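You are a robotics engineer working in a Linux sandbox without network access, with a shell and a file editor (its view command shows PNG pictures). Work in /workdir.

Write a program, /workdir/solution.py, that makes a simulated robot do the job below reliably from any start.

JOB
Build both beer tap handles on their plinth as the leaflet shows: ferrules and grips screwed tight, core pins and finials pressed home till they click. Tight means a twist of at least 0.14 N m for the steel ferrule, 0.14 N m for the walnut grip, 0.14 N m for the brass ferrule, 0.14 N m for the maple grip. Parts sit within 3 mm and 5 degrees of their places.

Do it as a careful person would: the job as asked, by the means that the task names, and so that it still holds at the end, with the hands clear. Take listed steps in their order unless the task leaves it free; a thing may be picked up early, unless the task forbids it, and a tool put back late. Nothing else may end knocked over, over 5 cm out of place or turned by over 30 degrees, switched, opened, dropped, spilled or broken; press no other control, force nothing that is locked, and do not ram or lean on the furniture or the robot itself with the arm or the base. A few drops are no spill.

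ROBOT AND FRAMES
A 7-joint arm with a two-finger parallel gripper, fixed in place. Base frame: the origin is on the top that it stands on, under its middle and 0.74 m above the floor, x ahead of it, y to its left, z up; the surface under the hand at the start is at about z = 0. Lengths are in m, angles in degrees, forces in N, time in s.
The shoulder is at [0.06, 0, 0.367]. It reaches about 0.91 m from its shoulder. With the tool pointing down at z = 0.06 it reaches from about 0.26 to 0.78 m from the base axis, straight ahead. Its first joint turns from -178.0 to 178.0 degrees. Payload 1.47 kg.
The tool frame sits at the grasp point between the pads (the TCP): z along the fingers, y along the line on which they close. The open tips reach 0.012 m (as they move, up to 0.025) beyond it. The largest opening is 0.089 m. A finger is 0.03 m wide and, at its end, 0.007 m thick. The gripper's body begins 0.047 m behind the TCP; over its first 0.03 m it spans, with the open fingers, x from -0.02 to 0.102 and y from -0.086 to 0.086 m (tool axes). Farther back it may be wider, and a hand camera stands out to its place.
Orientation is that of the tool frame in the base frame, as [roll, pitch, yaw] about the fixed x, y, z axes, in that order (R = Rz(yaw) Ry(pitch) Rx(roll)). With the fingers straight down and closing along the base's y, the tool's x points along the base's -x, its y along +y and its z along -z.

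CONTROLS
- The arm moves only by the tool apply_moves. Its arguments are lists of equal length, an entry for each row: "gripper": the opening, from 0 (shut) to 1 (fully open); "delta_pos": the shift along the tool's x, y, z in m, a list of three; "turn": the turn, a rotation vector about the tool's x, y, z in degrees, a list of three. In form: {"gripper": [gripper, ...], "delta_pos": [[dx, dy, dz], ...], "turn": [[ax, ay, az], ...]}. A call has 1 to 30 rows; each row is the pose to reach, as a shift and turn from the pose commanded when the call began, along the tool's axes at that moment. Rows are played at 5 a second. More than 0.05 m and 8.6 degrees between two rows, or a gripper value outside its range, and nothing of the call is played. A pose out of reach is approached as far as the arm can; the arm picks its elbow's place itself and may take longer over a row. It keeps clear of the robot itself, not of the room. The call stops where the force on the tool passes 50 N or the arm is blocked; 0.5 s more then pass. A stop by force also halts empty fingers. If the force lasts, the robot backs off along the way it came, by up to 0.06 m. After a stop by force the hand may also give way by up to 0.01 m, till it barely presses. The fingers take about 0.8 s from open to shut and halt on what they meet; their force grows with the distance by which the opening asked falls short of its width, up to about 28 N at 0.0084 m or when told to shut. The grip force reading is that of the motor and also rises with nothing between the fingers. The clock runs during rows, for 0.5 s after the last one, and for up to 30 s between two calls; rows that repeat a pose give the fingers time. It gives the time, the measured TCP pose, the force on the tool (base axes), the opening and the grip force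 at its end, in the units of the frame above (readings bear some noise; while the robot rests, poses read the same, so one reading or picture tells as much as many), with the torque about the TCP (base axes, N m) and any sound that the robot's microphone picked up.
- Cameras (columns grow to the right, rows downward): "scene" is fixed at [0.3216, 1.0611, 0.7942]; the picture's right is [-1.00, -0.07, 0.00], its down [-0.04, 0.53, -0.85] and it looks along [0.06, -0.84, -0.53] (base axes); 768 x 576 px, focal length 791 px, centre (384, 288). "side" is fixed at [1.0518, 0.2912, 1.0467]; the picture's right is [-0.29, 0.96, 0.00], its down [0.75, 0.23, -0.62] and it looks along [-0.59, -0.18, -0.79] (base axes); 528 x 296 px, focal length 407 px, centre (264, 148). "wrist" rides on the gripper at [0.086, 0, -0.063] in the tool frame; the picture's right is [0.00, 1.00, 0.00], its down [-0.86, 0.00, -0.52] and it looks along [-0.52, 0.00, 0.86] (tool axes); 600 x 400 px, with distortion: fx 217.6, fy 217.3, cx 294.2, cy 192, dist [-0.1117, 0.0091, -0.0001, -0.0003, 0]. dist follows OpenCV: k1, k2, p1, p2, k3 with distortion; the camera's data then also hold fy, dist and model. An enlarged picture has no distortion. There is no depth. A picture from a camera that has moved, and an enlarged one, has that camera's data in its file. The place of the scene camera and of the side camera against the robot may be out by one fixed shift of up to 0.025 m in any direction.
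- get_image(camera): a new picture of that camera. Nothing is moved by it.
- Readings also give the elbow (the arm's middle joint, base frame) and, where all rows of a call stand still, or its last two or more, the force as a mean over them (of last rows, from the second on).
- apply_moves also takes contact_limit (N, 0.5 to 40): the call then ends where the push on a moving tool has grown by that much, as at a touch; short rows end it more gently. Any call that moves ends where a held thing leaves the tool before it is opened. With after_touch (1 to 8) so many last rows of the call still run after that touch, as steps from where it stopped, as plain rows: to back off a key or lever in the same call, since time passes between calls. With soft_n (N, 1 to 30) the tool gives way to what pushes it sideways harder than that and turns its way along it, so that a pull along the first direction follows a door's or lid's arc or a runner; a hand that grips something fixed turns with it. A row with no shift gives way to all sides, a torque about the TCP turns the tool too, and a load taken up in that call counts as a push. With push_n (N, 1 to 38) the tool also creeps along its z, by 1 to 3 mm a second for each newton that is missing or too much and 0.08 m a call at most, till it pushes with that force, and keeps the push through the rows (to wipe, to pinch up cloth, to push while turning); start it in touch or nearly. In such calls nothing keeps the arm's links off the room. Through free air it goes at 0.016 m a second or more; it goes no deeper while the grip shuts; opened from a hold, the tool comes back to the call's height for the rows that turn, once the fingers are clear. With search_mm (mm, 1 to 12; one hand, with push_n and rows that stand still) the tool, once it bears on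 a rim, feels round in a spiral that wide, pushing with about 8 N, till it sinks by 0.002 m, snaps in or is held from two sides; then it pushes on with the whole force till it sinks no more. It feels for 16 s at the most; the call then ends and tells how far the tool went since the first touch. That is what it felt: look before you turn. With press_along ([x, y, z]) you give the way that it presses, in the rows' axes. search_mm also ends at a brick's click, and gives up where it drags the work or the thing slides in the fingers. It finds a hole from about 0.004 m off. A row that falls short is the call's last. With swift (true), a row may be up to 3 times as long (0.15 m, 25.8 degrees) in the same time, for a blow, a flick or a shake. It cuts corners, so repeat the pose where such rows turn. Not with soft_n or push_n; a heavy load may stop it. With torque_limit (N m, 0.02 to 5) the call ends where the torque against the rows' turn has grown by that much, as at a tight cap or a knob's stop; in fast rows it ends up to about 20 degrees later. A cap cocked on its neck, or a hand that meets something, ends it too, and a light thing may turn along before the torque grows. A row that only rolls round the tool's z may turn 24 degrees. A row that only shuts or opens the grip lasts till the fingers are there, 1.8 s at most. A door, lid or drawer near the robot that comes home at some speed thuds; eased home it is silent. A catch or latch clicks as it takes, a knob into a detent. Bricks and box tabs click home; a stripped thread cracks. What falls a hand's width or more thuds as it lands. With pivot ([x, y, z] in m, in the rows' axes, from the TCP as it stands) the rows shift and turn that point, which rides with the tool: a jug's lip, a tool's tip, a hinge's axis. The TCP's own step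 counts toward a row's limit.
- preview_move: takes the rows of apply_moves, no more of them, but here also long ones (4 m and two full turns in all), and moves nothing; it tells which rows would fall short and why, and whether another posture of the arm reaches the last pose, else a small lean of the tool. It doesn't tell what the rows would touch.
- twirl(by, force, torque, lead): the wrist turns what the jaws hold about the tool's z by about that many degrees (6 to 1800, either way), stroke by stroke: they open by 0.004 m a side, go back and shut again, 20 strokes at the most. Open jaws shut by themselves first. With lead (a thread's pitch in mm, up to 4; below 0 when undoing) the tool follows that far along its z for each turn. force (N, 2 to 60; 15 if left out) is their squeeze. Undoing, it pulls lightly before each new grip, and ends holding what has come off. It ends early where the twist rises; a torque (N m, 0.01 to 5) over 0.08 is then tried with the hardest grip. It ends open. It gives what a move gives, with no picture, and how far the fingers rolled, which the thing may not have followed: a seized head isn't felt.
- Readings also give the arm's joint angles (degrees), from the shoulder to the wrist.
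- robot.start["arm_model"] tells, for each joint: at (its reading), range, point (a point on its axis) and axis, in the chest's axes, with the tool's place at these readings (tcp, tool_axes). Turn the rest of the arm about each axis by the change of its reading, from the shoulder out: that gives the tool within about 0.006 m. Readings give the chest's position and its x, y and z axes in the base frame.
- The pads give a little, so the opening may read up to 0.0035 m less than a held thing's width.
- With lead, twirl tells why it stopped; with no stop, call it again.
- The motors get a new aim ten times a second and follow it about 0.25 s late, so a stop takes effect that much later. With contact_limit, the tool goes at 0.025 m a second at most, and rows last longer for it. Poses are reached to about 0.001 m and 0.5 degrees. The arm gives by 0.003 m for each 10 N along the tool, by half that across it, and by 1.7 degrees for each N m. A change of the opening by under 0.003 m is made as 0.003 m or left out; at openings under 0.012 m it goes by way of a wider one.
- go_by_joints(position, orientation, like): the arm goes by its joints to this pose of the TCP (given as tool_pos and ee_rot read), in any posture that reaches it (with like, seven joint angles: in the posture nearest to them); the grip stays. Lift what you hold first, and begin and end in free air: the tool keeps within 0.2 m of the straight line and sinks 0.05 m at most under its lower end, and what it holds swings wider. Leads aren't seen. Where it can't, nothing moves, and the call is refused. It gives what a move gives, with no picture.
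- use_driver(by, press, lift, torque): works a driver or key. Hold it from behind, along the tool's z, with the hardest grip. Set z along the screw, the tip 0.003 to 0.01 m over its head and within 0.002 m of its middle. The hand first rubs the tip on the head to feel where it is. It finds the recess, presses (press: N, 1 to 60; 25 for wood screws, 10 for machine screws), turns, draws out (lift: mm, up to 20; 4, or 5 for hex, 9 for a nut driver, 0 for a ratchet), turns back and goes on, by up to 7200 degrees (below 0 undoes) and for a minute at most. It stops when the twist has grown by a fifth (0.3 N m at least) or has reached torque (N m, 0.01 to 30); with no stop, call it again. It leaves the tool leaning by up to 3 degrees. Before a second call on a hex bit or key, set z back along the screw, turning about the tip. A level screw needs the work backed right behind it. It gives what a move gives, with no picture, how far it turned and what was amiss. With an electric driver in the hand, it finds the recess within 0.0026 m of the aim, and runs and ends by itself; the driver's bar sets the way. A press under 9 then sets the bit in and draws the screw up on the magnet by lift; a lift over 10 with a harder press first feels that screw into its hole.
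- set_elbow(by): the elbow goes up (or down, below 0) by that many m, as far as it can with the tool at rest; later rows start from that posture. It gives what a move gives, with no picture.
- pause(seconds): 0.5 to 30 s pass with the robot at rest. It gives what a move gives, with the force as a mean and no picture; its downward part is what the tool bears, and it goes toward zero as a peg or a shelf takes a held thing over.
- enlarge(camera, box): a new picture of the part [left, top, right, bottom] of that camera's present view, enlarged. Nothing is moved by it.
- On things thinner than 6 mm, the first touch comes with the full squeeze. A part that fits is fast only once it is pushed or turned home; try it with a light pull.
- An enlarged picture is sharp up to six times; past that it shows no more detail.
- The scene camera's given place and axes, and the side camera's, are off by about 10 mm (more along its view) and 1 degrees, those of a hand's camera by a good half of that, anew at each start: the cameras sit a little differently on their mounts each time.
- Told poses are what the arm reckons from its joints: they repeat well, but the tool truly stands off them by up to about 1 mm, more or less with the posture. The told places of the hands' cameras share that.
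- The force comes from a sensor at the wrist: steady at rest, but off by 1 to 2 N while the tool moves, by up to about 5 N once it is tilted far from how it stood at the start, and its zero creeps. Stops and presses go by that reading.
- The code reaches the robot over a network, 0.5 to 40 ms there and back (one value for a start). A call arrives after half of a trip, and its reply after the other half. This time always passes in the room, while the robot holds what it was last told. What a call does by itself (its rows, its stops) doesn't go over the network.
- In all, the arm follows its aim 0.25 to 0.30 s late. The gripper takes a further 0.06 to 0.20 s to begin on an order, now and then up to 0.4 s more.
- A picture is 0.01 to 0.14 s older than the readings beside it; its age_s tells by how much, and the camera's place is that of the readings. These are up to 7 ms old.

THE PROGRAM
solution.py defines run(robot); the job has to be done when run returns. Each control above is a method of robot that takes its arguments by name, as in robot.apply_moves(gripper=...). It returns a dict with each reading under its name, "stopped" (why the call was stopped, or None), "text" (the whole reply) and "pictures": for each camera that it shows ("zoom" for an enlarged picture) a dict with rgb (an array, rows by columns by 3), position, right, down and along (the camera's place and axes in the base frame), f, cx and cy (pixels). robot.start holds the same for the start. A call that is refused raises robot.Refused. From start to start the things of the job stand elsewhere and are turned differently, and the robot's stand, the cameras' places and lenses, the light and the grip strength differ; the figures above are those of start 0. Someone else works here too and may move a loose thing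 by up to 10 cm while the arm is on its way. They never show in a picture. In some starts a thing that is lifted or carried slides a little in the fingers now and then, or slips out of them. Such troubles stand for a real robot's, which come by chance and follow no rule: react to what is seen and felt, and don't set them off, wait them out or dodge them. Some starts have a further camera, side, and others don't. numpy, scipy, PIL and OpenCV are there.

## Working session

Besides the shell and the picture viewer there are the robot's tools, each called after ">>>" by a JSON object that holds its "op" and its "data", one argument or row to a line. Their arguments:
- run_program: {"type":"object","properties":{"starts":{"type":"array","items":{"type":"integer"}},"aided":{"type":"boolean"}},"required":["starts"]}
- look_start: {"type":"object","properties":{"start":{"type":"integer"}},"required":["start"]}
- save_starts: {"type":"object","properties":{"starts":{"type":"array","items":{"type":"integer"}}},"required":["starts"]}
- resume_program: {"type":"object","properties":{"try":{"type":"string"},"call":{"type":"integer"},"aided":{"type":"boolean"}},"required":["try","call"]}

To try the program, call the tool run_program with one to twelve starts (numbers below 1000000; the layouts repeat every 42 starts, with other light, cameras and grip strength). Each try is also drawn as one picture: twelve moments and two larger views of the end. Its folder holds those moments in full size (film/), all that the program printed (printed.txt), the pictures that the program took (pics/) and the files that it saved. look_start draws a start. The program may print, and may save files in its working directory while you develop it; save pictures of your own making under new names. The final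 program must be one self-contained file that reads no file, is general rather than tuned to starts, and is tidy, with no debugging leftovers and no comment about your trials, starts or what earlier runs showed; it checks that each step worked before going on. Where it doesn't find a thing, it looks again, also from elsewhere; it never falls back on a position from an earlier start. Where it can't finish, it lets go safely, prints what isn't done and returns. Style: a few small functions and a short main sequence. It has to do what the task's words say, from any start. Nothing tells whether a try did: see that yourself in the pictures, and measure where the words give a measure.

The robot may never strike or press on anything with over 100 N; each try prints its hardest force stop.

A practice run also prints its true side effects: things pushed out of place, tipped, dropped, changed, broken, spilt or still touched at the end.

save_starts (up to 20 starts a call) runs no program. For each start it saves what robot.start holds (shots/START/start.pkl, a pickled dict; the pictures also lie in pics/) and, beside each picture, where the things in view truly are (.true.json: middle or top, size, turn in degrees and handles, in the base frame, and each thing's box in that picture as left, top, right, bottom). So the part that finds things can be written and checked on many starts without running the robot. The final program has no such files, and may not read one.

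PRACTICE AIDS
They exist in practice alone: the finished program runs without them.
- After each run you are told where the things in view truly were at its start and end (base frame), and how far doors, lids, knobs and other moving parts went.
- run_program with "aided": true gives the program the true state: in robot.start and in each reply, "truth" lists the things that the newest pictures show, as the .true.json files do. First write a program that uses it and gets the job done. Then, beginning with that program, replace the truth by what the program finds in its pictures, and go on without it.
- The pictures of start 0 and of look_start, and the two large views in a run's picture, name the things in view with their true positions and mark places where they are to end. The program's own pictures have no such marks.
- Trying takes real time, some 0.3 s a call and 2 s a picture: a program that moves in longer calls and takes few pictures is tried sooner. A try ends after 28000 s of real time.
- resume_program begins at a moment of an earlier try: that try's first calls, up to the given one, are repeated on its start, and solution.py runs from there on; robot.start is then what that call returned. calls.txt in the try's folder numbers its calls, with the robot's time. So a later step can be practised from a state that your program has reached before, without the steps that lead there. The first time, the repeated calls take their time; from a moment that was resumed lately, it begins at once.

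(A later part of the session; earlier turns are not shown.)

```bash
cd /workdir && ls -la . src dev runs && wc -l src/*.py && cat src/a_head.py src/b_shape.py src/c_models.py
```

```text
.:
total 84
drwxr-xr-x  9 agent agent  4096 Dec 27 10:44 .
drwxr-xr-x 22 root  root   4096 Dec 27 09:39 ..
drwxr-xr-x  2 agent agent  4096 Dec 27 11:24 dev
-rw-r--r--  1 agent agent     0 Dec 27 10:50 log.txt
-rw-r--r--  1 agent agent   562 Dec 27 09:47 mont.py
drwxr-xr-x  2 agent agent  4096 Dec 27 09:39 pics
drwxr-xr-x 36 agent agent  4096 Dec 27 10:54 runs
drwxr-xr-x 50 agent agent  4096 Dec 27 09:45 shots
-rw-r--r--  1 agent agent 39929 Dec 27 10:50 solution.py
drwxr-xr-x  2 agent agent  4096 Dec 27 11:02 src
drwxr-xr-x  3 agent agent  4096 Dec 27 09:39 start0
-rw-r--r--  1 agent agent   548 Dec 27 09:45 tab.py
drwxr-xr-x  2 agent agent  4096 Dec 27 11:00 v

dev:
total 164
drwxr-xr-x 2 agent agent 4096 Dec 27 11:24 .
drwxr-xr-x 9 agent agent 4096 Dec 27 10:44 ..
-rw-r--r-- 1 agent agent 2145 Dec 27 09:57 ba.py
-rw-r--r-- 1 agent agent 4291 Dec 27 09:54 base.py
-rw-r--r-- 1 agent agent  489 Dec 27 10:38 data.py
-rw-r--r-- 1 agent agent 2331 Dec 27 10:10 dims.py
-rw-r--r-- 1 agent agent 1676 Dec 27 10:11 f1.py
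-rw-r--r-- 1 agent agent 1454 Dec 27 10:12 f2.py
-rw-r--r-- 1 agent agent 2682 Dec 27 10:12 f3.py
-rw-r--r-- 1 agent agent  606 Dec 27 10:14 f4.py
-rw-r--r-- 1 agent agent  820 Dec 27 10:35 f5.py
-rw-r--r-- 1 agent agent  594 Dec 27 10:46 g1.py
-rw-r--r-- 1 agent agent 1316 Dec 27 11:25 g10.py
-rw-r--r-- 1 agent agent 1303 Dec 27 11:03 g11.py
-rw-r--r-- 1 agent agent  147 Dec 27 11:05 g12.py
-rw-r--r-- 1 agent agent 1179 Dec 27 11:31 g13.py
-rw-r--r-- 1 agent agent 1461 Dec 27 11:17 g14.py
-rw-r--r-- 1 agent agent 1417 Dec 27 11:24 g15.py
-rw-r--r-- 1 agent agent  607 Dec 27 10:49 g2.py
-rw-r--r-- 1 agent agent  178 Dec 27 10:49 g3.py
-rw-r--r-- 1 agent agent  608 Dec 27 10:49 g4.py
-rw-r--r-- 1 agent agent  373 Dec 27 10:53 g5.py
-rw-r--r-- 1 agent agent  571 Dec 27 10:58 g6.py
-rw-r--r-- 1 agent agent 1327 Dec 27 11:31 g7.py
-rw-r--r-- 1 agent agent 1074 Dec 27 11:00 g8.py
-rw-r--r-- 1 agent agent  646 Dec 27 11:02 g9.py
-rw-r--r-- 1 agent agent 2290 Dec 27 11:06 lib.py
-rw-r--r-- 1 agent agent  488 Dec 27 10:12 mounts.pkl
-rw-r--r-- 1 agent agent 1173 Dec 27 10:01 over.py
-rw-r--r-- 1 agent agent 1371 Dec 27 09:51 p1.py
-rw-r--r-- 1 agent agent 1761 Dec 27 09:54 p2.py
-rw-r--r-- 1 agent agent 2832 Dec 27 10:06 p3.py
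-rw-r--r-- 1 agent agent  991 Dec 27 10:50 p4.py
-rw-r--r-- 1 agent agent  447 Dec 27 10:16 show.sh
-rw-r--r-- 1 agent agent 1944 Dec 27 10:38 trace.py
-rw-r--r-- 1 agent agent  246 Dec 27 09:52 truth.py
-rw-r--r-- 1 agent agent 1057 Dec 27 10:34 w.py
-rw-r--r-- 1 agent agent 2966 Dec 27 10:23 x.py
-rw-r--r-- 1 agent agent 1552 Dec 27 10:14 x1.py
-rw-r--r-- 1 agent agent 1285 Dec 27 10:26 x2.py

runs:
total 144
drwxr-xr-x 36 agent agent 4096 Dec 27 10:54 .
drwxr-xr-x  9 agent agent 4096 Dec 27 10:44 ..
drwxr-xr-x  4 agent agent 4096 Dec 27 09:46 004_start2
drwxr-xr-x  4 agent agent 4096 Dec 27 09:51 005_start2
drwxr-xr-x  4 agent agent 4096 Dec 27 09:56 006_start0
drwxr-xr-x  4 agent agent 4096 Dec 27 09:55 006_start17
drwxr-xr-x  4 agent agent 4096 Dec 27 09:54 006_start5
drwxr-xr-x  4 agent agent 4096 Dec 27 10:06 007_start12
drwxr-xr-x  4 agent agent 4096 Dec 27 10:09 007_start30
drwxr-xr-x  4 agent agent 4096 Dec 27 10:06 007_start5
drwxr-xr-x  4 agent agent 4096 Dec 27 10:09 007_start9
drwxr-xr-x  4 agent agent 4096 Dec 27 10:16 008_start9
drwxr-xr-x  4 agent agent 4096 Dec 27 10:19 009_start9
drwxr-xr-x  4 agent agent 4096 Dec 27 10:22 010_start9
drwxr-xr-x  4 agent agent 4096 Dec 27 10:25 011_start9
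drwxr-xr-x  4 agent agent 4096 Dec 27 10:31 012_start9
drwxr-xr-x  4 agent agent 4096 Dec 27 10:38 013_start12
drwxr-xr-x  4 agent agent 4096 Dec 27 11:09 013_start5
drwxr-xr-x  4 agent agent 4096 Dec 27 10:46 014_start0
drwxr-xr-x  4 agent agent 4096 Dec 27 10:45 014_start12
drwxr-xr-x  4 agent agent 4096 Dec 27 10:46 014_start15
drwxr-xr-x  4 agent agent 4096 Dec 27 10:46 014_start23
drwxr-xr-x  4 agent agent 4096 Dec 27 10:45 014_start27
drwxr-xr-x  4 agent agent 4096 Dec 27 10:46 014_start28
drwxr-xr-x  4 agent agent 4096 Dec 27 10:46 014_start6
drwxr-xr-x  4 agent agent 4096 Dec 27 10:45 014_start7
drwxr-xr-x  4 agent agent 4096 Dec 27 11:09 015_start15
drwxr-xr-x  4 agent agent 4096 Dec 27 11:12 015_start27
drwxr-xr-x  4 agent agent 4096 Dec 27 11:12 016_start0
drwxr-xr-x  4 agent agent 4096 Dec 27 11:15 016_start1
drwxr-xr-x  4 agent agent 4096 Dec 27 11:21 016_start13
drwxr-xr-x  4 agent agent 4096 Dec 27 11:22 016_start21
drwxr-xr-x  4 agent agent 4096 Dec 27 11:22 016_start28
drwxr-xr-x  4 agent agent 4096 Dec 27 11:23 016_start29
drwxr-xr-x  4 agent agent 4096 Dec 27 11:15 016_start6
drwxr-xr-x  4 agent agent 4096 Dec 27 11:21 016_start7

src:
total 80
drwxr-xr-x 2 agent agent 4096 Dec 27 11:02 .
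drwxr-xr-x 9 agent agent 4096 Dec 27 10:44 ..
-rw-r--r-- 1 agent agent 1424 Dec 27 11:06 a_head.py
-rw-r--r-- 1 agent agent 5347 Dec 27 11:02 b_shape.py
-rw-r--r-- 1 agent agent 2550 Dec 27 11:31 c_models.py
-rw-r--r-- 1 agent agent 9924 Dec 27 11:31 d_view.py
-rw-r--r-- 1 agent agent 5039 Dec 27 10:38 e_arm.py
-rw-r--r-- 1 agent agent 4275 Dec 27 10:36 f_room.py
-rw-r--r-- 1 agent agent 5406 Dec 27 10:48 g_travel.py
-rw-r--r-- 1 agent agent 4522 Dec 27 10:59 h_find.py
-rw-r--r-- 1 agent agent 8761 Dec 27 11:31 i_parts.py
   54 src/a_head.py
   93 src/b_shape.py
   35 src/c_models.py
  181 src/d_view.py
  124 src/e_arm.py
   87 src/f_room.py
  115 src/g_travel.py
   86 src/h_find.py
  154 src/i_parts.py
  929 total
"""Builds the two beer tap handles on their plinth, in the order of the leaflet.

Things are found by fitting the outlines of their known shapes to pictures of the hand camera. A part that lies is
stood up on a free spot first, so that every part is fitted with the fingers pointing down its axis.
"""
import collections
import functools
import itertools

import cv2
import numpy as np
from numpy.linalg import norm
from scipy import ndimage
from scipy.spatial.transform import Rotation

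MM = 0.001
X, Y, Z = np.eye(3)


# ---------------------------------------------------------------- geometry

def unit(v):
    return v / np.maximum(norm(v, axis=-1, keepdims=True), 1e-12)


def turn(axis, degrees):
    return Rotation.from_rotvec(np.multiply.outer(np.radians(degrees), axis)).as_matrix()


def heading(v):
    return np.degrees(np.arctan2(v[1], v[0]))


def level(degrees):
    return turn(Z, degrees) @ X


def angle(a, b):
    return np.degrees(np.arccos(np.clip(np.sum(unit(a) * unit(b), axis=-1), -1, 1)))


def frame_along(axis):
    """A rotation whose z is the given axis."""
    side = unit(np.cross(Y if abs(axis[1]) < 0.9 else X, axis))
    return np.column_stack([side, np.cross(axis, side), axis])


def grid(*ranges):
    return np.stack(np.meshgrid(*ranges, indexing="ij"), -1).reshape(-1, len(ranges))


def span(reach, step):
    return np.arange(-round(reach / step), round(reach / step) + 1) * step


class Shape:
    """Boxes (low corner, high corner) and turned profiles (origin, [(radius, height), ...]), given in mm."""

    def __init__(self, boxes=(), lathes=(), step=1.5):
        self.boxes = [np.array(box) * MM for box in boxes]
        self.lathes = [(np.array(origin) * MM, np.array(profile) * MM) for origin, profile in lathes]
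        self.step = step * MM
        edges = [edge for box in self.boxes for edge in self.box_edges(*box)]
        edges += [ring for lathe in self.lathes for ring in self.rings(*lathe)]
        self.point, self.tangent, self.face_a, self.face_b = np.concatenate(edges, axis=1)
        self.sharp = angle(self.face_a, self.face_b) > 28
        self.walls = np.array([wall for lathe in self.lathes for wall in self.wall_samples(*lathe)]).reshape(-1, 6)

    def box_edges(self, low, high):
        for along, side_a, side_b in itertools.product(range(3), (0, 1), (0, 1)):
            a, b = (along + 1) % 3, (along + 2) % 3
            places = np.arange(low[along] + self.step / 2, high[along], self.step)
            edge = np.zeros((4, len(places), 3))
            edge[0, :, along], edge[0, :, a], edge[0, :, b] = places, (low, high)[side_a][a], (low, high)[side_b][b]
            edge[1, :, along], edge[2, :, a], edge[3, :, b] = 1, 2 * side_a - 1, 2 * side_b - 1
            yield edge

    def rings(self, origin, profile):
        faces = unit(np.diff(profile, axis=0))[:, ::-1] * [1, -1]
        for (radius, height), below, above in zip(profile[1:-1], faces, faces[1:]):
            out = level(np.linspace(0, 360, max(12, int(2 * np.pi * radius / self.step)), endpoint=False))
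            yield np.array([origin + radius * out + height * Z, np.cross(Z, out),
                            below[0] * out + below[1] * Z, above[0] * out + above[1] * Z])

    def wall_samples(self, origin, profile):
        for start, end in zip(profile, profile[1:]):
            outward, upward = unit(end - start)[::-1] * [1, -1]
            count = max(1, round(norm(end - start) / self.step))
            for share in (np.arange(count) + 0.5) / count if outward > 0.1 else ():
                radius, height = start + share * (end - start)
                yield *(origin + height * Z), radius, outward, upward

    def inside(self, points):
        """Which points lie in the solid; holes count as filled."""
        found = np.zeros(points.shape[:-1], bool)
        for low, high in self.boxes:
            found |= np.all((points > low) & (points < high), axis=-1)
        for origin, profile in self.lathes:
            rim = profile[profile[:, 1].argmin():len(profile) - profile[::-1, 1].argmax()]
            local = points - origin
            found |= np.hypot(local[..., 0], local[..., 1]) < np.interp(local[..., 2], *rim.T[::-1], left=0, right=0)
        return found

    def outline(self, eye):
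        """Points, tangents and (on the silhouette only) outward normals of the edges seen from eye."""
        sight = eye - self.point
        sees_a, sees_b = np.sum(sight * self.face_a, 1) > 0, np.sum(sight * self.face_b, 1) > 0
        rim = sees_a != sees_b
        keep = rim | (sees_a & self.sharp)
        parts = [(self.point[keep], self.tangent[keep], ((self.face_a + self.face_b) * rim[:, None])[keep])]
        centre, (radius, outward, upward) = self.walls[:, :3], self.walls[:, 3:].T
        sight = eye - centre
        cosine = (radius * outward - upward * sight[:, 2]) / (outward * norm(sight[:, :2], axis=1) + 1e-9)
        ok = abs(cosine) < 1
        for side in (-1, 1):
            bearing = np.arctan2(sight[ok, 1], sight[ok, 0]) + side * np.arccos(cosine[ok])
            out = np.column_stack([np.cos(bearing), np.sin(bearing), 0 * bearing])
            parts.append((centre[ok] + radius[ok, None] * out, outward[ok, None] * Z - upward[ok, None] * out,
                          outward[ok, None] * out + upward[ok, None] * Z))
        point, tangent, normal = (np.concatenate(column) for column in zip(*parts))
        ray = point + unit(eye - point) * (np.array([2.5, 5, 8, 13, 20, 30]) * MM)[:, None, None] + normal * 0.3 * MM
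        seen = ~self.inside(ray).any(0)
        return point[seen], tangent[seen], normal[seen]

    def rest(self, rotation):
        """How high the origin is over the top that the shape rests on."""
        return -np.min(self.point @ rotation[2])

    def surface(self):
        """Points all over the solid, for keeping clear of it."""
        clouds = [grid(*(np.linspace(a, b, int((b - a) / (2 * self.step)) + 2) for a, b in zip(low, high)))
                  for low, high in self.boxes]
        clouds = [c[(c == c.max(0)).any(1) | (c == c.min(0))[:, :2].any(1)] for c in clouds]
        clouds += [wall[:3] + wall[3] * level(np.linspace(0, 360, int(3 * wall[3] / self.step) + 2))
                   for wall in self.walls[::2]]
        return np.concatenate(clouds + [self.point[::2]])


def turned(*profile):
    """A turned part about its middle; the profile runs from the axis at the foot round to the axis at the top."""
    radii, heights = np.transpose(profile)
    length = heights.min() + heights.max()
    shape = Shape(lathes=[((0, 0, -length / 2), profile)])
    shape.length, shape.radius = length * MM, radii.max() * MM
    shape.two_faced = np.array_equal(radii, radii[::-1])
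    return shape


def bored(*wall):
    return turned((5.7, wall[0][1] + 3), (5.7, wall[0][1]), *wall, (5.7, wall[-1][1]), (5.7, wall[-1][1] - 3))


SOCKET = (5, 4), (5, 1), (6.1, 0)
FERRULE = turned(*SOCKET, (12.1, 0), (13, 1.2), (13, 16.7), (10.8, 24), (3.2, 24), (3.2, 36.8), (0, 36.8))
GRIP = bored((11.3, 0), (13, 10), (14.9, 25), (16.4, 40), (17, 50), (16.9, 57), (15.6, 62))
PIN = turned((0, 0), (4.9, 0), (4.9, 98), (0, 98))
WIDE_COLLAR, SLIM_COLLAR = (bored((radius, 0.3), (radius, 11.7)) for radius in (17.8, 15.8))
BARREL = bored((15.5, 0), (17.6, 6), (19.5, 14), (19.8, 21), (19.5, 28), (17.6, 36), (15.5, 42))
HOP_CONE = bored((15, 0), (19.6, 9), (17.6, 17.3), (20.5, 18.3), (16.9, 25.4), (19.8, 26.4), (13.6, 35.4), (16.6, 36.4),
                 (12, 42))
BALL = turned(*SOCKET, (8.9, 0), (12.8, 5), (14.2, 10), (14.5, 15), (13.8, 20), (11.5, 25), (7.5, 28.3), (3, 29.3), (0, 29.3))
ACORN = turned(*SOCKET, (11, 0), (13.6, 4), (14, 9), (13.6, 14), (12.1, 20), (9.6, 25), (5.2, 29.5), (0, 32))
STUD_OFFSET = 0.052
STUD = [(0, 0), (15.3, 0), (15.3, 2), (4.8, 2), (4.8, 16), (0, 16)]
PLINTH = Shape([((-99.8, -39.8, 0), (99.8, 39.8, 21.3)), ((-120, -12, 0), (-100, 12, 2)), ((100, -12, 0), (120, 12, 2))],
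               [((side * 52, 0, 22), STUD) for side in (-1, 1)], step=2)
RACK = Shape([((-70, -120, 0), (70, 120, 13.7)), ((-20, 83, 13.7), (20, 113, 39.6))], step=3)
LEAFLET = Shape([((-210, 0, 0), (210, 3, 297))], step=6)
LEAFLET_FOOT = Shape([((-210, 0, 0), (210, 193, 5))], step=6)
STAND = Shape([((-180, -128, 75), (140, 205, 100))], [((0, 0, 0), [(0, 0), (120, 0), (120, 75), (0, 75)])], step=6)

Part = collections.namedtuple("Part", "name side shape foot colour")
STEEL, BRASS = (-0.05, 0.01, -0.01), (-0.3, 0.26, -0.85)
PARTS = {name: Part(name, side, shape, foot * MM, np.array(colour)) for name, side, shape, foot, colour in (
    ("steel ferrule", -1, FERRULE, 24, STEEL), ("brass ferrule", 1, FERRULE, 24, BRASS),
    ("walnut grip", -1, GRIP, 48, (-0.17, 0.33, -0.23)), ("maple grip", 1, GRIP, 48, (0.3, 0.15, -0.24)),
    ("steel pin", -1, PIN, 92, STEEL), ("brass pin", 1, PIN, 92, BRASS),
    ("red collar", -1, WIDE_COLLAR, 110, (-0.45, 0.92, -0.06)), ("black collar", 1, WIDE_COLLAR, 110, (-0.75, 0.02, 0.02)),
    ("barrel", -1, BARREL, 122, (-0.15, 0.31, -0.39)), ("hop cone", 1, HOP_CONE, 122, (-0.25, -0.32, -0.66)),
    ("white collar", -1, SLIM_COLLAR, 164, (0.4, 0.03, -0.04)), ("blue collar", 1, SLIM_COLLAR, 164, (-0.3, -0.34, 0.49)),
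    ("steel finial", -1, BALL, 176, STEEL), ("brass finial", 1, ACORN, 176, BRASS))}
```

```bash
cd /workdir && cat src/d_view.py src/e_arm.py
```

```text
# ---------------------------------------------------------------- pictures

class View:
    """An enlarged (distortion-free) picture of the hand camera; mount is the camera's error, shared by all views."""

    def __init__(self, picture, mount):
        axes = np.column_stack([picture["right"], picture["down"], picture["along"]])
        self.told_axes, self.told_eye = Rotation.from_matrix(axes).as_matrix(), np.array(picture["position"])
        self.mount, self.f = mount, picture["f"]
        self.middle = np.array([picture["cx"], picture["cy"]]) - 0.5
        self.size = np.array(picture["rgb"].shape[1::-1])
        red, green, blue = np.log(picture["rgb"].astype(np.float32) + 12).transpose(2, 0, 1)
        self.tones = cv2.GaussianBlur(np.dstack([(red + 2 * green + blue) / 4, red - green, blue - green]), (0, 0), 0.9)
        dx, dy = (cv2.Sobel(self.tones, cv2.CV_32F, *order) / 8 for order in ((1, 0), (0, 1)))
        power = np.sum(dx * dx + dy * dy, axis=2)
        self.faint = max(0.012, 2.5 * float(np.sqrt(np.median(power))))
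        doubled = np.dstack([np.sum(dx * dx - dy * dy, axis=2), 2 * np.sum(dx * dy, axis=2)])
        across = np.arctan2(doubled[..., 1], doubled[..., 0]) / 2
        step = np.dstack([np.cos(across), np.sin(across)])
        pixels = np.dstack(np.meshgrid(*map(np.arange, self.size)))
        crest = (power >= self.read(power, pixels + step)) & (power > self.read(power, pixels - step))
        self.crests = doubled * (crest / (power + self.faint ** 2))[..., None].astype(np.float32)
        self.blur, self.spread = None, None

    @property
    def axes(self):
        return self.told_axes @ Rotation.from_rotvec(self.mount[:3]).as_matrix()

    @property
    def eye(self):
        return self.told_eye + self.told_axes @ self.mount[3:]

    def project(self, points):
        local = (points - self.eye) @ self.axes
        return self.middle + self.f * local[..., :2] / np.maximum(local[..., 2:], 0.01)

    def pixel_size(self, point):
        return max((point - self.eye) @ self.axes[:, 2], 0.01) / self.f

    def shows(self, pixels, margin=2):
        return np.all((pixels > margin) & (pixels < self.size - 1 - margin), axis=-1)

    @staticmethod
    def read(image, pixels):
        flat = pixels.reshape(-1, 2).astype(np.float32)
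        flat = np.pad(flat, ((0, -len(flat) % 512), (0, 0))).reshape(-1, 512, 2)
        values = cv2.remap(image, flat, None, cv2.INTER_LINEAR)
        return values.reshape(-1, *image.shape[2:])[:pixels.size // 2].reshape(pixels.shape[:-1] + image.shape[2:])

    def edges(self, blur):
        """Edge directions as doubled angles, of length 1 on a clear edge and spread over blur pixels."""
        blur = max(1.0, round(2 * blur) / 2)
        if blur != self.blur:
            spread = cv2.GaussianBlur(self.crests, (0, 0), blur) * (2.5 * blur)
            self.blur, self.spread = blur, spread / np.maximum(cv2.magnitude(*cv2.split(spread)), 1)[..., None]
        return self.spread

    def outline(self, shape, rotation, place):
        """The shape's outline: points, their unit normals in the picture, and which lie on the silhouette."""
        point, tangent, outward = (v @ rotation.T for v in shape.outline((self.eye - place) @ rotation))
        pixel, along, out = self.project(place + point + MM * np.array([0 * point, tangent, outward]))
        normal = unit(along - pixel)[:, ::-1] * [1, -1]
        normal *= np.where(np.sum(normal * (out - pixel), axis=1) < 0, -1, 1)[:, None]
        return place + point, normal, outward.any(axis=1)

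    def edge_match(self, pixels, normals, blur):
        doubled = np.column_stack([normals[:, 0] ** 2 - normals[:, 1] ** 2, 2 * normals[:, 0] * normals[:, 1]])
        return np.einsum("...nk,nk->...n", self.read(self.edges(blur), pixels), doubled.astype(np.float32))

    def edge_offsets(self, pixels, normals, reach):
        """How far along each normal the likeliest edge lies, in pixels, and how clear it is."""
        steps = span(reach + 2, 1)
        lanes = np.array([-1.5, 0, 1.5])[:, None, None, None] * (normals[:, ::-1] * [1, -1])[:, None]
        tones = self.read(self.tones, pixels[:, None] + steps[:, None] * normals[:, None] + lanes).mean(0)
        slope = norm(tones[:, 2:] - tones[:, :-2], axis=2) / 2
        before, here, after = slope[:, :-2], slope[:, 1:-1], slope[:, 2:]
        offset = steps[2:-2] + (before - after) / np.minimum(2 * (before - 2 * here + after), -1e-9)
        clear = here / (here + 1.5 * self.faint) * ((here >= before) & (here > after) & (here > 0.4 * self.faint))
        best = np.arange(len(pixels)), np.argmax(clear * np.exp(-(steps[2:-2] / reach) ** 2), axis=1)
        return offset[best] * (clear[best] > 0), clear[best]


# ---------------------------------------------------------------- fitting shapes to pictures

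class Thing:
    """A shape at a pose; freedom holds, as rows, the turns and shifts that a fit may give it."""

    def __init__(self, name, shape, place, rotation, freedom=np.eye(6)):
        self.name, self.shape, self.place, self.rotation, self.freedom = name, shape, place, rotation, freedom
        self.score = self.evidence = 0.0

    @property
    def axis(self):
        return self.rotation[:, 2]

    def at(self, local):
        return self.place + local @ self.rotation.T

    def covers(self, points):
        return self.shape.inside((points - self.place) @ self.rotation)


ON_BENCH = np.eye(6)[[2, 3, 4]]


def edge_equations(thing, view, slip, reach):
    """Linear equations that draw the outline onto the edges; columns: thing's twist, mount's twist, view's slip."""
    points, normals, _ = view.outline(thing.shape, thing.rotation, thing.place)
    pixels, size = view.project(points) + slip * view.f, view.pixel_size(thing.place)
    reach = max(reach / size, 1.5)
    seen = view.shows(pixels, reach + 3)
    if seen.sum() < 10:
        return np.zeros((0, 14)), np.zeros(0)
    points, normals = points[seen], normals[seen]
    offset, clear = view.edge_offsets(pixels[seen], normals, reach)
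    local = (points - view.eye) @ view.axes
    pull = np.column_stack([normals, -np.sum(normals * local[:, :2], axis=1) / local[:, 2]]) / local[:, 2:]
    world = pull @ view.axes.T
    rows = np.hstack([np.cross(points - thing.place, world), world, -np.cross(local, pull), -pull, normals]) * view.f
    weight = np.sqrt(clear / (1 + (3 * offset / reach) ** 2)) / max(reach, 2)
    return rows * weight[:, None], offset * weight


def best_slip(thing, view, reach):
    """The shift of the whole outline, up to reach (m), that lays it best on the picture's edges."""
    points, normals, _ = view.outline(thing.shape, thing.rotation, thing.place)
    size = view.pixel_size(thing.place)
    shifts = grid(*[span(reach, reach / 12)] * 2) / size
    match = view.edge_match(view.project(points[::2]) + shifts[:, None], normals[::2], reach / 12 / size)
    return shifts[match.sum(1).argmax()] / view.f


def fit(things, views, reaches, calibrate=False, astray=0):
    """Move the things (and, if asked, the camera's mount) till their outlines lie on the pictures' edges.

    With astray, each picture may at first show the first thing that far (m) from where it is expected.
    """
    starts = np.cumsum([6 + 2 * len(views)] + [len(thing.freedom) for thing in things])
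    slips = np.array([best_slip(things[0], view, astray) if astray else (0.0, 0.0) for view in views])
    mount = views[0].mount
    prior = np.r_[np.array([0.01, 0.01, 0.01, 0.007, 0.007, 0.012]) * (1 if calibrate else 1e-5), np.full(slips.size, 0.0015)] ** -2
    for reach in reaches:
        matrix = np.diag(np.r_[prior, np.concatenate([t.freedom ** 2 @ ([20] * 3 + [2e4] * 3) for t in things])])
        target = np.r_[-prior * np.r_[mount * calibrate, slips.ravel()], np.zeros(starts[-1] - starts[0])]
        for (i, thing), (k, view) in itertools.product(enumerate(things), enumerate(views)):
            rows, offsets = edge_equations(thing, view, slips[k], reach * MM)
            rows = np.hstack([rows[:, :6] @ thing.freedom.T, rows[:, 6:]])
            columns = np.r_[starts[i]:starts[i + 1], 0:6, 6 + 2 * k, 7 + 2 * k]
            matrix[np.ix_(columns, columns)] += rows.T @ rows
            target[columns] += rows.T @ offsets
        step = np.linalg.solve(matrix, target)
        mount += step[:6] * calibrate
        slips += step[6:starts[0]].reshape(-1, 2)
        for i, thing in enumerate(things):
            twist = step[starts[i]:starts[i + 1]] @ thing.freedom
            thing.rotation = Rotation.from_rotvec(twist[:3]).as_matrix() @ thing.rotation
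            thing.place = thing.place + twist[3:]
    for thing in things:
        match = np.concatenate([outline_match(thing, *pair) for pair in zip(views, slips)] + [[0]])
        thing.score, thing.evidence = match.mean(), np.sum(match - 0.3) / len(views)
    return slips


def outline_match(thing, view, slip):
    points, normals, _ = view.outline(thing.shape, thing.rotation, thing.place)
    pixels = view.project(points) + slip * view.f
    return view.edge_match(pixels, normals, 0.5 * MM / view.pixel_size(thing.place))[view.shows(pixels)]


def search(shape, views, rotations, places, blur, samples=60):
    """How well the outline matches the pictures' edges, for each rotation (rows) and place to rest on (columns)."""
    middle = places.mean(0)
    total, count = np.zeros((2, len(rotations), len(places)))
    for view, (i, rotation) in itertools.product(views, enumerate(rotations)):
        points, normals, _ = view.outline(shape, rotation, middle + shape.rest(rotation) * Z)
        some = np.linspace(0, len(points) - 1, samples).astype(int)
        pixels = view.project(points[some] - middle + places[:, None])
        total[i] += view.edge_match(pixels, normals[some], blur / view.pixel_size(middle)).sum(1)
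        count[i] += view.shows(pixels).sum(1)
    return total / (count + samples / 4)

# ---------------------------------------------------------------- the arm

SHOULDER = np.array([0.06, 0, 0.367])
OPEN = 0.0888
CAMERA = np.array([0.086, 0, -0.063])


def down(yaw, tilt=0):
    """Fingers down with the camera side toward yaw; a positive tilt raises that side."""
    return turn(Z, yaw) @ np.diag([1.0, -1, -1]) @ turn(Y, tilt)


def polar(place):
    return heading(place - SHOULDER), norm((place - SHOULDER)[:2])


def from_polar(bearing, radius, height):
    return SHOULDER * [1, 1, 0] + radius * level(bearing) + height * Z


def rotation_vector(rotation):
    return Rotation.from_matrix(rotation).as_rotvec(degrees=True)


def lean_and_roll(place, rotation):
    """A tool orientation as a lean of the fingers and a roll of the wrist, seen from the arm's bearing."""
    own = turn(Z, -polar(place)[0]) @ rotation
    lean = unit(np.cross(-Z, own[:, 2])) * angle(-Z, own[:, 2])
    return lean, heading(Rotation.from_rotvec(-lean, degrees=True).apply(own[:, 0]))


def arc(start, goal, wrist=0):
    """Poses from start to goal that go round the shoulder and never roll the last joint (now at wrist) past its stop."""
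    ends = np.array([np.hstack([*polar(place), place[2], *lean_and_roll(place, rotation)])
                     for place, rotation in (start, goal)])
    ends[0, 6] -= 360 * round((ends[0, 6] + wrist) / 360)
    change = ends[1] - ends[0]
    length = norm([np.radians(change[0]) * ends[:, 1].max(), *change[1:3]])
    count = int(max(length / 0.04, (abs(change[0] + change[6]) + norm(change[3:6])) / 8)) + 1
    return [(from_polar(*v[:3]), turn(Z, v[0]) @ Rotation.from_rotvec(v[3:6], degrees=True).as_matrix() @ down(v[6]))
            for v in np.linspace(*ends, count + 1)[1:]]


def line(start, goal, step=0.04):
    """Poses along the straight way from start to goal."""
    twist = rotation_vector(start[1].T @ goal[1])
    count = int(max(norm(goal[0] - start[0]) / step, norm(twist) / 8)) + 1
    return [(start[0] + share * (goal[0] - start[0]), start[1] @ turn(unit(twist), share * norm(twist)))
            for share in np.arange(1, count + 1) / count]


def camera_frame(point, place, rotation):
    return ((point - place) @ rotation - CAMERA) @ turn(Y, -31.1) @ turn(Z, 90)


class Trouble(Exception):
    """A step did not go as it should."""


class Arm:
    def __init__(self, robot):
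        self.robot, self.state = robot, robot.start
        self.opening = min(robot.start["grip_width"], OPEN)
        self.lens, self.mount = robot.start["pictures"]["wrist"], np.zeros(6)

    @property
    def place(self):
        return np.array(self.state["tool_pos"])

    @property
    def rotation(self):
        return Rotation.from_euler("xyz", self.state["ee_rot"], degrees=True).as_matrix()

    @property
    def pose(self):
        return self.place, self.rotation

    @property
    def width(self):
        return self.state["grip_width"]

    @property
    def joints(self):
        return self.state["joint angles"]

    def call(self, control, **arguments):
        self.state = getattr(self.robot, control)(**arguments)
        return self.state

    def rows(self, poses):
        place, rotation = self.pose
        return {"gripper": [float(np.clip(self.opening / OPEN, 0, 1))] * len(poses),
                "delta_pos": [((p - place) @ rotation).tolist() for p, _ in poses],
                "turn": [rotation_vector(rotation.T @ r).tolist() for _, r in poses]}

    def follow(self, poses, **options):
        """Play the poses in calls of a length and a total turn that the robot takes; ends at a stop."""
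        for first in range(0, len(poses), 20):
            if self.call("apply_moves", **self.rows(poses[first:first + 20]), **options)["stopped"]:
                break
        return self.state

    def can_follow(self, poses):
        """Whether the robot foresees no row falling short; a preview takes few rows, but long ones."""
        stride = len(poses) // 30 + 1
        return not self.robot.preview_move(**self.rows(poses[::-stride][::-1])).get("would fall short")

    def move(self, place, rotation=None, step=0.04, **options):
        return self.follow(line(self.pose, (place, self.rotation if rotation is None else rotation), step), **options)

    def grip(self, opening):
        self.opening = opening
        return self.follow([self.pose])

    def picture(self, point, half):
        """An enlarged picture of the hand camera that reaches half (m) above and below the point."""
        lens, local = self.lens, camera_frame(point, *self.pose)
        flat = np.clip(local[:2] / max(local[2], 0.01), -1.6, 1.6)
        pixel = [lens["cx"], lens["cy"]] + lens["f"] * flat * np.polyval([*lens["dist"][1::-1], 1], flat @ flat)
        reach = np.clip(lens["f"] * half / norm(local), 34, 190) * np.array([1.5, 1])
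        pixel = np.clip(pixel, reach, lens["rgb"].shape[1::-1] - reach)
        box = np.r_[pixel - reach, pixel + reach].tolist()
        return View(self.robot.enlarge(camera="wrist", box=box)["pictures"]["zoom"], self.mount)
```

```bash
cd /workdir && cat src/f_room.py src/g_travel.py src/h_find.py
```

```text
# ---------------------------------------------------------------- keeping clear

def tip_reach(width):
    """How far the fingertips stand beyond the TCP at this opening."""
    return np.sqrt(0.055 ** 2 - (0.0355 - (OPEN - width) / 2) ** 2) - 0.030


def hand_boxes(opening, width):
    """One half (y > 0) of the hand, over its stroke from opening to width and drawn out backward along its way in.

    Each row holds a low corner, a high corner and the room that this piece needs besides.
    """
    inner, outer, tips = width / 2, opening / 2, tip_reach(width)
    return np.array([(-0.015, inner, -0.3, 0.015, outer + 0.007, tips, 0),
                     (-0.015, inner, -0.3, 0.015, outer + 0.014, tips - 0.011, 0),
                     (-0.016, inner, -0.3, 0.016, outer + 0.028, tips - 0.036, 0.002),
                     (-0.020, 0, -0.3, 0.020, max(outer + 0.042, 0.055), -0.035, 0.002),
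                     (0, 0, -0.3, 0.104, 0.027, -0.047, 0.004),
                     (-0.040, 0, -0.3, 0.040, 0.055, -0.075, 0.003),
                     (-0.062, 0, -0.3, 0.050, 0.025, -0.088, 0.003),
                     (-0.050, 0, -0.3, 0.050, 0.050, -0.130, 0.006)])


def box_corners(boxes):
    return np.concatenate([grid(box[[0, 3]], [-box[4], box[4]], box[[2, 5]]) for box in boxes])


def wrist_of(place, rotation):
    """The middle of the wrist; its joint lies 0.076 m off the tool's axis, to any side."""
    return place - 0.246 * rotation[:, 2]


def stretch(place, rotation):
    """How far the wrist joint is from the shoulder."""
    local = (wrist_of(place, rotation) - SHOULDER) @ rotation
    return np.hypot(norm(local[:2]) - 0.076, local[2])


def within_reach(place, rotation):
    return 0.15 < stretch(place, rotation) < 0.635 and polar(wrist_of(place, rotation))[1] > 0.19


def segment_distance(points, start, end):
    share = np.clip((points - start) @ (end - start) / max(norm(end - start) ** 2, 1e-9), 0, 1)
    return norm(points - start - share[:, None] * (end - start), axis=1)


class Room:
    """What the hand has to keep clear of: the things, the bench and the walls behind and beside the plinth."""

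    def __init__(self, things):
        self.plinth = next((thing for thing in things if thing.shape is PLINTH), None)
        self.points = np.concatenate([thing.at(thing.shape.surface) for thing in things])
        self.tall = self.points[self.points[:, 2] > 0.045][::3]

    def wall_gap(self, points):
        if self.plinth is None:
            return 1.0
        return np.min([0.53, 0.33] - ((points - self.plinth.place) @ self.plinth.rotation)[:, :2])

    def arm_gap(self, place, rotation):
        wrist = wrist_of(place, rotation)
        out, length = unit(wrist - SHOULDER), np.clip(stretch(place, rotation), 0.1, 0.64)
        rise = np.degrees(np.arccos(np.clip((length ** 2 - 0.0344) / (0.596 * length), -1, 1)))
        elbow = SHOULDER + 0.298 * turn(unit(np.cross(out, Z)), rise) @ out
        tall = np.vstack([self.tall, wrist * [1, 1, 0]])
        along = (tall - wrist) @ rotation[:, 2]
        across = norm(tall - wrist - along[:, None] * rotation[:, 2], axis=1)
        return min(np.hypot(np.maximum(across - 0.076, 0), along).min() - 0.055,
                   segment_distance(tall, wrist, elbow).min() - 0.07)

    def gap(self, place, rotation, boxes, enough=0.03):
        """The least distance between the arm at this pose and anything in the room, up to enough."""
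        corners = place + box_corners(boxes) @ rotation.T
        near = np.all((self.points > corners.min(0) - enough) & (self.points < corners.max(0) + enough), axis=1)
        local = (self.points[near] - place) @ rotation
        local[:, 1] = abs(local[:, 1])
        outside = np.maximum(np.maximum(boxes[:, None, :3] - local, local - boxes[:, None, 3:6]), 0)
        gaps = np.sqrt(np.einsum("bnk,bnk->bn", outside, outside).min(axis=1, initial=1))
        gaps = np.minimum(gaps, corners[:, 2].reshape(len(boxes), -1).min(axis=1) + 0.002) - boxes[:, 6]
        return min(gaps.min(), self.wall_gap(corners), self.arm_gap(place, rotation), enough)

    def hides(self, point, eye, radius):
        above = self.tall[self.tall[:, 2] > point[2] + 0.04]
        return bool((segment_distance(above, point, eye) < radius).any())


# ---------------------------------------------------------------- getting about

class Job:
    """The arm, and where everything was last seen."""

    def __init__(self, robot):
        self.arm = Arm(robot)
        self.things = {"stand": Thing("stand", STAND, np.zeros(3), np.eye(3))}
        self.held = None

    def room(self, *without):
        return Room([thing for name, thing in self.things.items() if name not in without])

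    def boxes(self):
        """The hand as it is now, with a box round what it holds."""
        if self.held is None:
            return hand_boxes(self.arm.opening, self.arm.opening)
        load = self.held.at(self.held.shape.surface)
        box = [load[:, 0].min(), 0, load[:, 2].min(), *abs(load[:, :2]).max(0), load[:, 2].max(), 0]
        return np.vstack([hand_boxes(self.arm.width, self.arm.width), box])


def raised(pose, height):
    """The pose lifted to at least this height, and drawn to where the arm reaches it with ease."""
    (bearing, radius), height = polar(pose[0]), max(height, pose[0][2])
    radii = sorted(np.r_[radius, np.arange(0.2, 0.8, 0.02)], key=lambda other: abs(other - radius))
    places = (from_polar(bearing, other, height) for other in radii if other >= 0.2)
    return next((place for place in places if within_reach(place, pose[1])), pose[0]), pose[1]


def way_to(job, goal):
    """Poses up, across and down to the goal, no higher than the things in between call for."""
    room, boxes, start, best = job.room(), job.boxes(), job.arm.pose, (-np.inf, None)
    for height in np.arange(0.13, 0.46, 0.04):
        first, last = raised(start, height), raised(goal, height)
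        across = [raised(pose, 0) for pose in arc(first, last, job.arm.joints[6])]
        up, downward = line(start, first), line(last, goal)
        gap = min(min(room.gap(*pose, boxes) for pose in across),
                  min(room.gap(*pose, boxes) for pose in up + downward) + 0.027)
        if gap > best[0]:
            corners = up + [first] + across + [last] + downward
            best = gap, [pose for pair in zip([start] + corners, corners) for pose in line(*pair, step=0.049)]
        if gap > 0.029:
            break
    return best[1]


def unwind(job):
    """Bring the joints back to their plain posture, high over the bench."""
    arm = job.arm
    middle = polar(job.things["plinth"].place)[0] if "plinth" in job.things else polar(arm.place)[0]
    for bearing in (middle, middle + 25, middle - 25):
        place, rotation = from_polar(bearing, 0.45, 0.42), down(bearing)
        arm.follow(way_to(job, (place, rotation)))
        try:
            return arm.call("go_by_joints", position=place.tolist(), orientation=[180, 0, float(bearing)],
                            like=[float(bearing), 0, 0, 105, 0, 75, 0])
        except arm.robot.Refused:
            continue


def travel(job, goal, onward=(), tolerance=4 * MM):
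    """Go to a pose in free air, in a posture from which the poses onward can be reached too."""
    arm = job.arm
    way = way_to(job, goal)
    if not arm.can_follow(way + list(onward)):
        unwind(job)
        way = way_to(job, goal)
        if not arm.can_follow(way + list(onward)):
            raise Trouble("a pose is out of reach")
    if arm.follow(way)["stopped"]:
        raise Trouble("stopped on the way: " + arm.state["stopped"])
    if tolerance < 0.01:
        arm.move(*goal)
    if norm(arm.place - goal[0]) > tolerance:
        raise Trouble("the arm fell short")


def view_poses(point, height, lean):
    """Tool poses, all round a point, from which the hand camera sees it clear of the fingers."""
    for direction in range(0, 360, 20):
        bearing, radius = polar(point + (height - point[2]) * np.tan(np.radians(lean)) * level(direction))
        eye = from_polar(bearing, np.clip(radius, 0.345, 0.76), height)
        wanted = np.degrees(np.arctan2((point - eye) @ level(bearing), height - point[2])) + 15
        for tilt in np.arange(np.clip(wanted, -5, 35), -6, -5):
            place, rotation = eye - down(bearing, tilt) @ CAMERA, down(bearing, tilt)
            if polar(wrist_of(place, rotation))[1] > 0.26:
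                across, downward, depth = camera_frame(point, place, rotation)
                if -0.7 < downward / depth < 0.08 and abs(across / depth) < 1 and within_reach(place, rotation):
                    yield place, rotation
                break


def look(job, point, half, count=2, height=0.38, lean=25):
    """Pictures of a point from several sides, as far apart as can be."""
    room, views, sights = job.room(), [], []
    poses = [pose for pose in view_poses(point, height, lean) if room.gap(*pose, job.boxes()) > 0.029]
    eyes = [place + rotation @ CAMERA for place, rotation in poses]
    hidden = [room.hides(point, eye, min(half / 2, 0.03)) for eye in eyes]
    left = list(range(len(poses)))
    while left and len(views) < count:
        best = max(left, key=lambda i: min([angle(eyes[i] - point, sight) for sight in sights] + [2 * lean])
                   - 25 * norm(poses[i][0] - job.arm.place) - 40 * hidden[i])
        left.remove(best)
        try:
            travel(job, poses[best], tolerance=0.05)
        except Trouble:
            continue
        views.append(job.arm.picture(point, half))
        sights.append(eyes[best] - point)
    if not views:
        raise Trouble("no place to look from")
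    return views


# ---------------------------------------------------------------- finding the plinth, racks and leaflet

def best_poses(shape, views, rotations, places, blur, count=1, apart=0.05):
    """The best matches of a search that lie apart from each other, as (rotation, place)."""
    scores = search(shape, views, rotations, places, blur)
    best, found = scores.max(0), []
    for _ in range(count):
        j = best.argmax()
        rotation = rotations[scores[:, j].argmax()]
        found.append((rotation, places[j] + shape.rest(rotation) * Z))
        best[norm(places - places[j], axis=1) < apart] = -1
    return found


def fixture(name, shape, views, rotations, places, count=1):
    """The best fit of a thing that stands flat on the bench."""
    things = [Thing(name, shape, place, rotation, ON_BENCH)
              for rotation, place in best_poses(shape, views, rotations, places, 6 * MM, count)]
    for thing in things:
        fit([thing], views, [10, 10, 7, 7, 5, 5, 3, 3])
    return max(things, key=lambda thing: thing.score)


def plinth_and_mount(rough, views, depth):
    """Fit both, supposing at first that the camera sits this much farther along its view than it is told."""
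    plinth = Thing("plinth", PLINTH, rough.place, rough.rotation, ON_BENCH)
    views[0].mount[:] = [0, 0, 0, 0, 0, depth]
    fit([plinth], views, [4, 4, 3, 3, 2, 2, 1.5, 1.5], calibrate=True, astray=0.024)
    return plinth, views[0].mount.copy()


def find_plinth(job):
    """Find the plinth from high up, then measure it, and the hand camera's mount with it, from close by."""
    arm, scene = job.arm, job.arm.robot.start["pictures"]["scene"]
    aim = polar(scene["position"] - np.array(scene["along"]) * scene["position"][2] / scene["along"][2])[0]
    arm.opening = OPEN
    arm.move(*raised(arm.pose, 0.4))
    for bearing in aim + np.array([0, 15, -15]):
        travel(job, (from_polar(bearing, 0.37, 0.50), down(bearing, 9)), tolerance=0.2)
        middle = from_polar(bearing, 0.34, 0)
        overview = [arm.picture(middle + side * level(bearing + 90), 0.3) for side in (-0.15, 0.15)]
        places = middle + grid(span(0.24, 0.007), span(0.33, 0.007), [0]) @ turn(Z, bearing).T
        plinth = fixture("plinth", PLINTH, overview, turn(Z, np.arange(0, 180, 5)), places, 5)
        views = look(job, plinth.place, 0.12, 3, 0.42)
        plinth, arm.mount[:] = max((plinth_and_mount(plinth, views, depth) for depth in span(0.02, 0.01)),
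                                   key=lambda pair: pair[0].score)
        if plinth.score > 0.4:
            if (plinth.place - SHOULDER) @ plinth.rotation[:, 1] < 0:
                plinth.rotation = plinth.rotation @ turn(Z, 180)
            job.things["plinth"] = plinth
            return overview, views
        arm.mount[:] = 0
    raise Trouble("the plinth was not found")


def find_fixtures(job, views):
    plinth = job.things["plinth"]
    places = grid(span(0.11, 0.008), span(0.11, 0.008), [0])
    turns = turn(Z, span(40, 4)) @ plinth.rotation
    for name, side in (("steel rack", -1), ("brass rack", 1)):
        job.things[name] = fixture(name, RACK, views, turns, plinth.at(places + [side * 0.24, 0, 0]), 3)
    leaflet = fixture("leaflet", LEAFLET, views, turns @ turn(X, -30), plinth.at(places + [0, 0.18, 0.005]), 3)
    job.things["leaflet"] = leaflet
    job.things["leaflet foot"] = Thing("leaflet foot", LEAFLET_FOOT, leaflet.place * [1, 1, 0], leaflet.rotation @ turn(X, 30))


def calibrate(job, views):
    """Close pictures of the plinth with the wrist rolled far to each side fix the camera's mount."""
    plinth = job.things["plinth"]
    bearing, radius = polar(plinth.place)
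    for roll in (-110, 0, 110):
        poses = [(from_polar(bearing, max(radius, 0.24), height), down(bearing + roll)) for height in (0.17, 0.22, 0.3, 0.36)]
        travel(job, next((pose for pose in poses if job.room().gap(*pose, job.boxes()) > 0.029), poses[-1]), tolerance=0.05)
        views = views + [job.arm.picture(plinth.place + 0.02 * Z, 0.11)]
    fit([plinth], views, [4, 4, 3, 3, 2, 2] + [1.5] * 6 + [1] * 4, calibrate=True, astray=0.012)


def survey_views(job):
    """Pictures of the whole work area, each piece of it from three sides."""
    views = []
    for u, v in ((-0.28, -0.17), (-0.28, 0.1), (0, 0.07), (0.28, 0.1), (0.28, -0.17), (0, -0.17)):
        bearing, radius = polar(job.things["plinth"].at(np.array([u, v, 0])))
        views += look(job, from_polar(bearing, max(radius, 0.17), 0.015), 0.2, 3, 0.45, 20)
    return views
```

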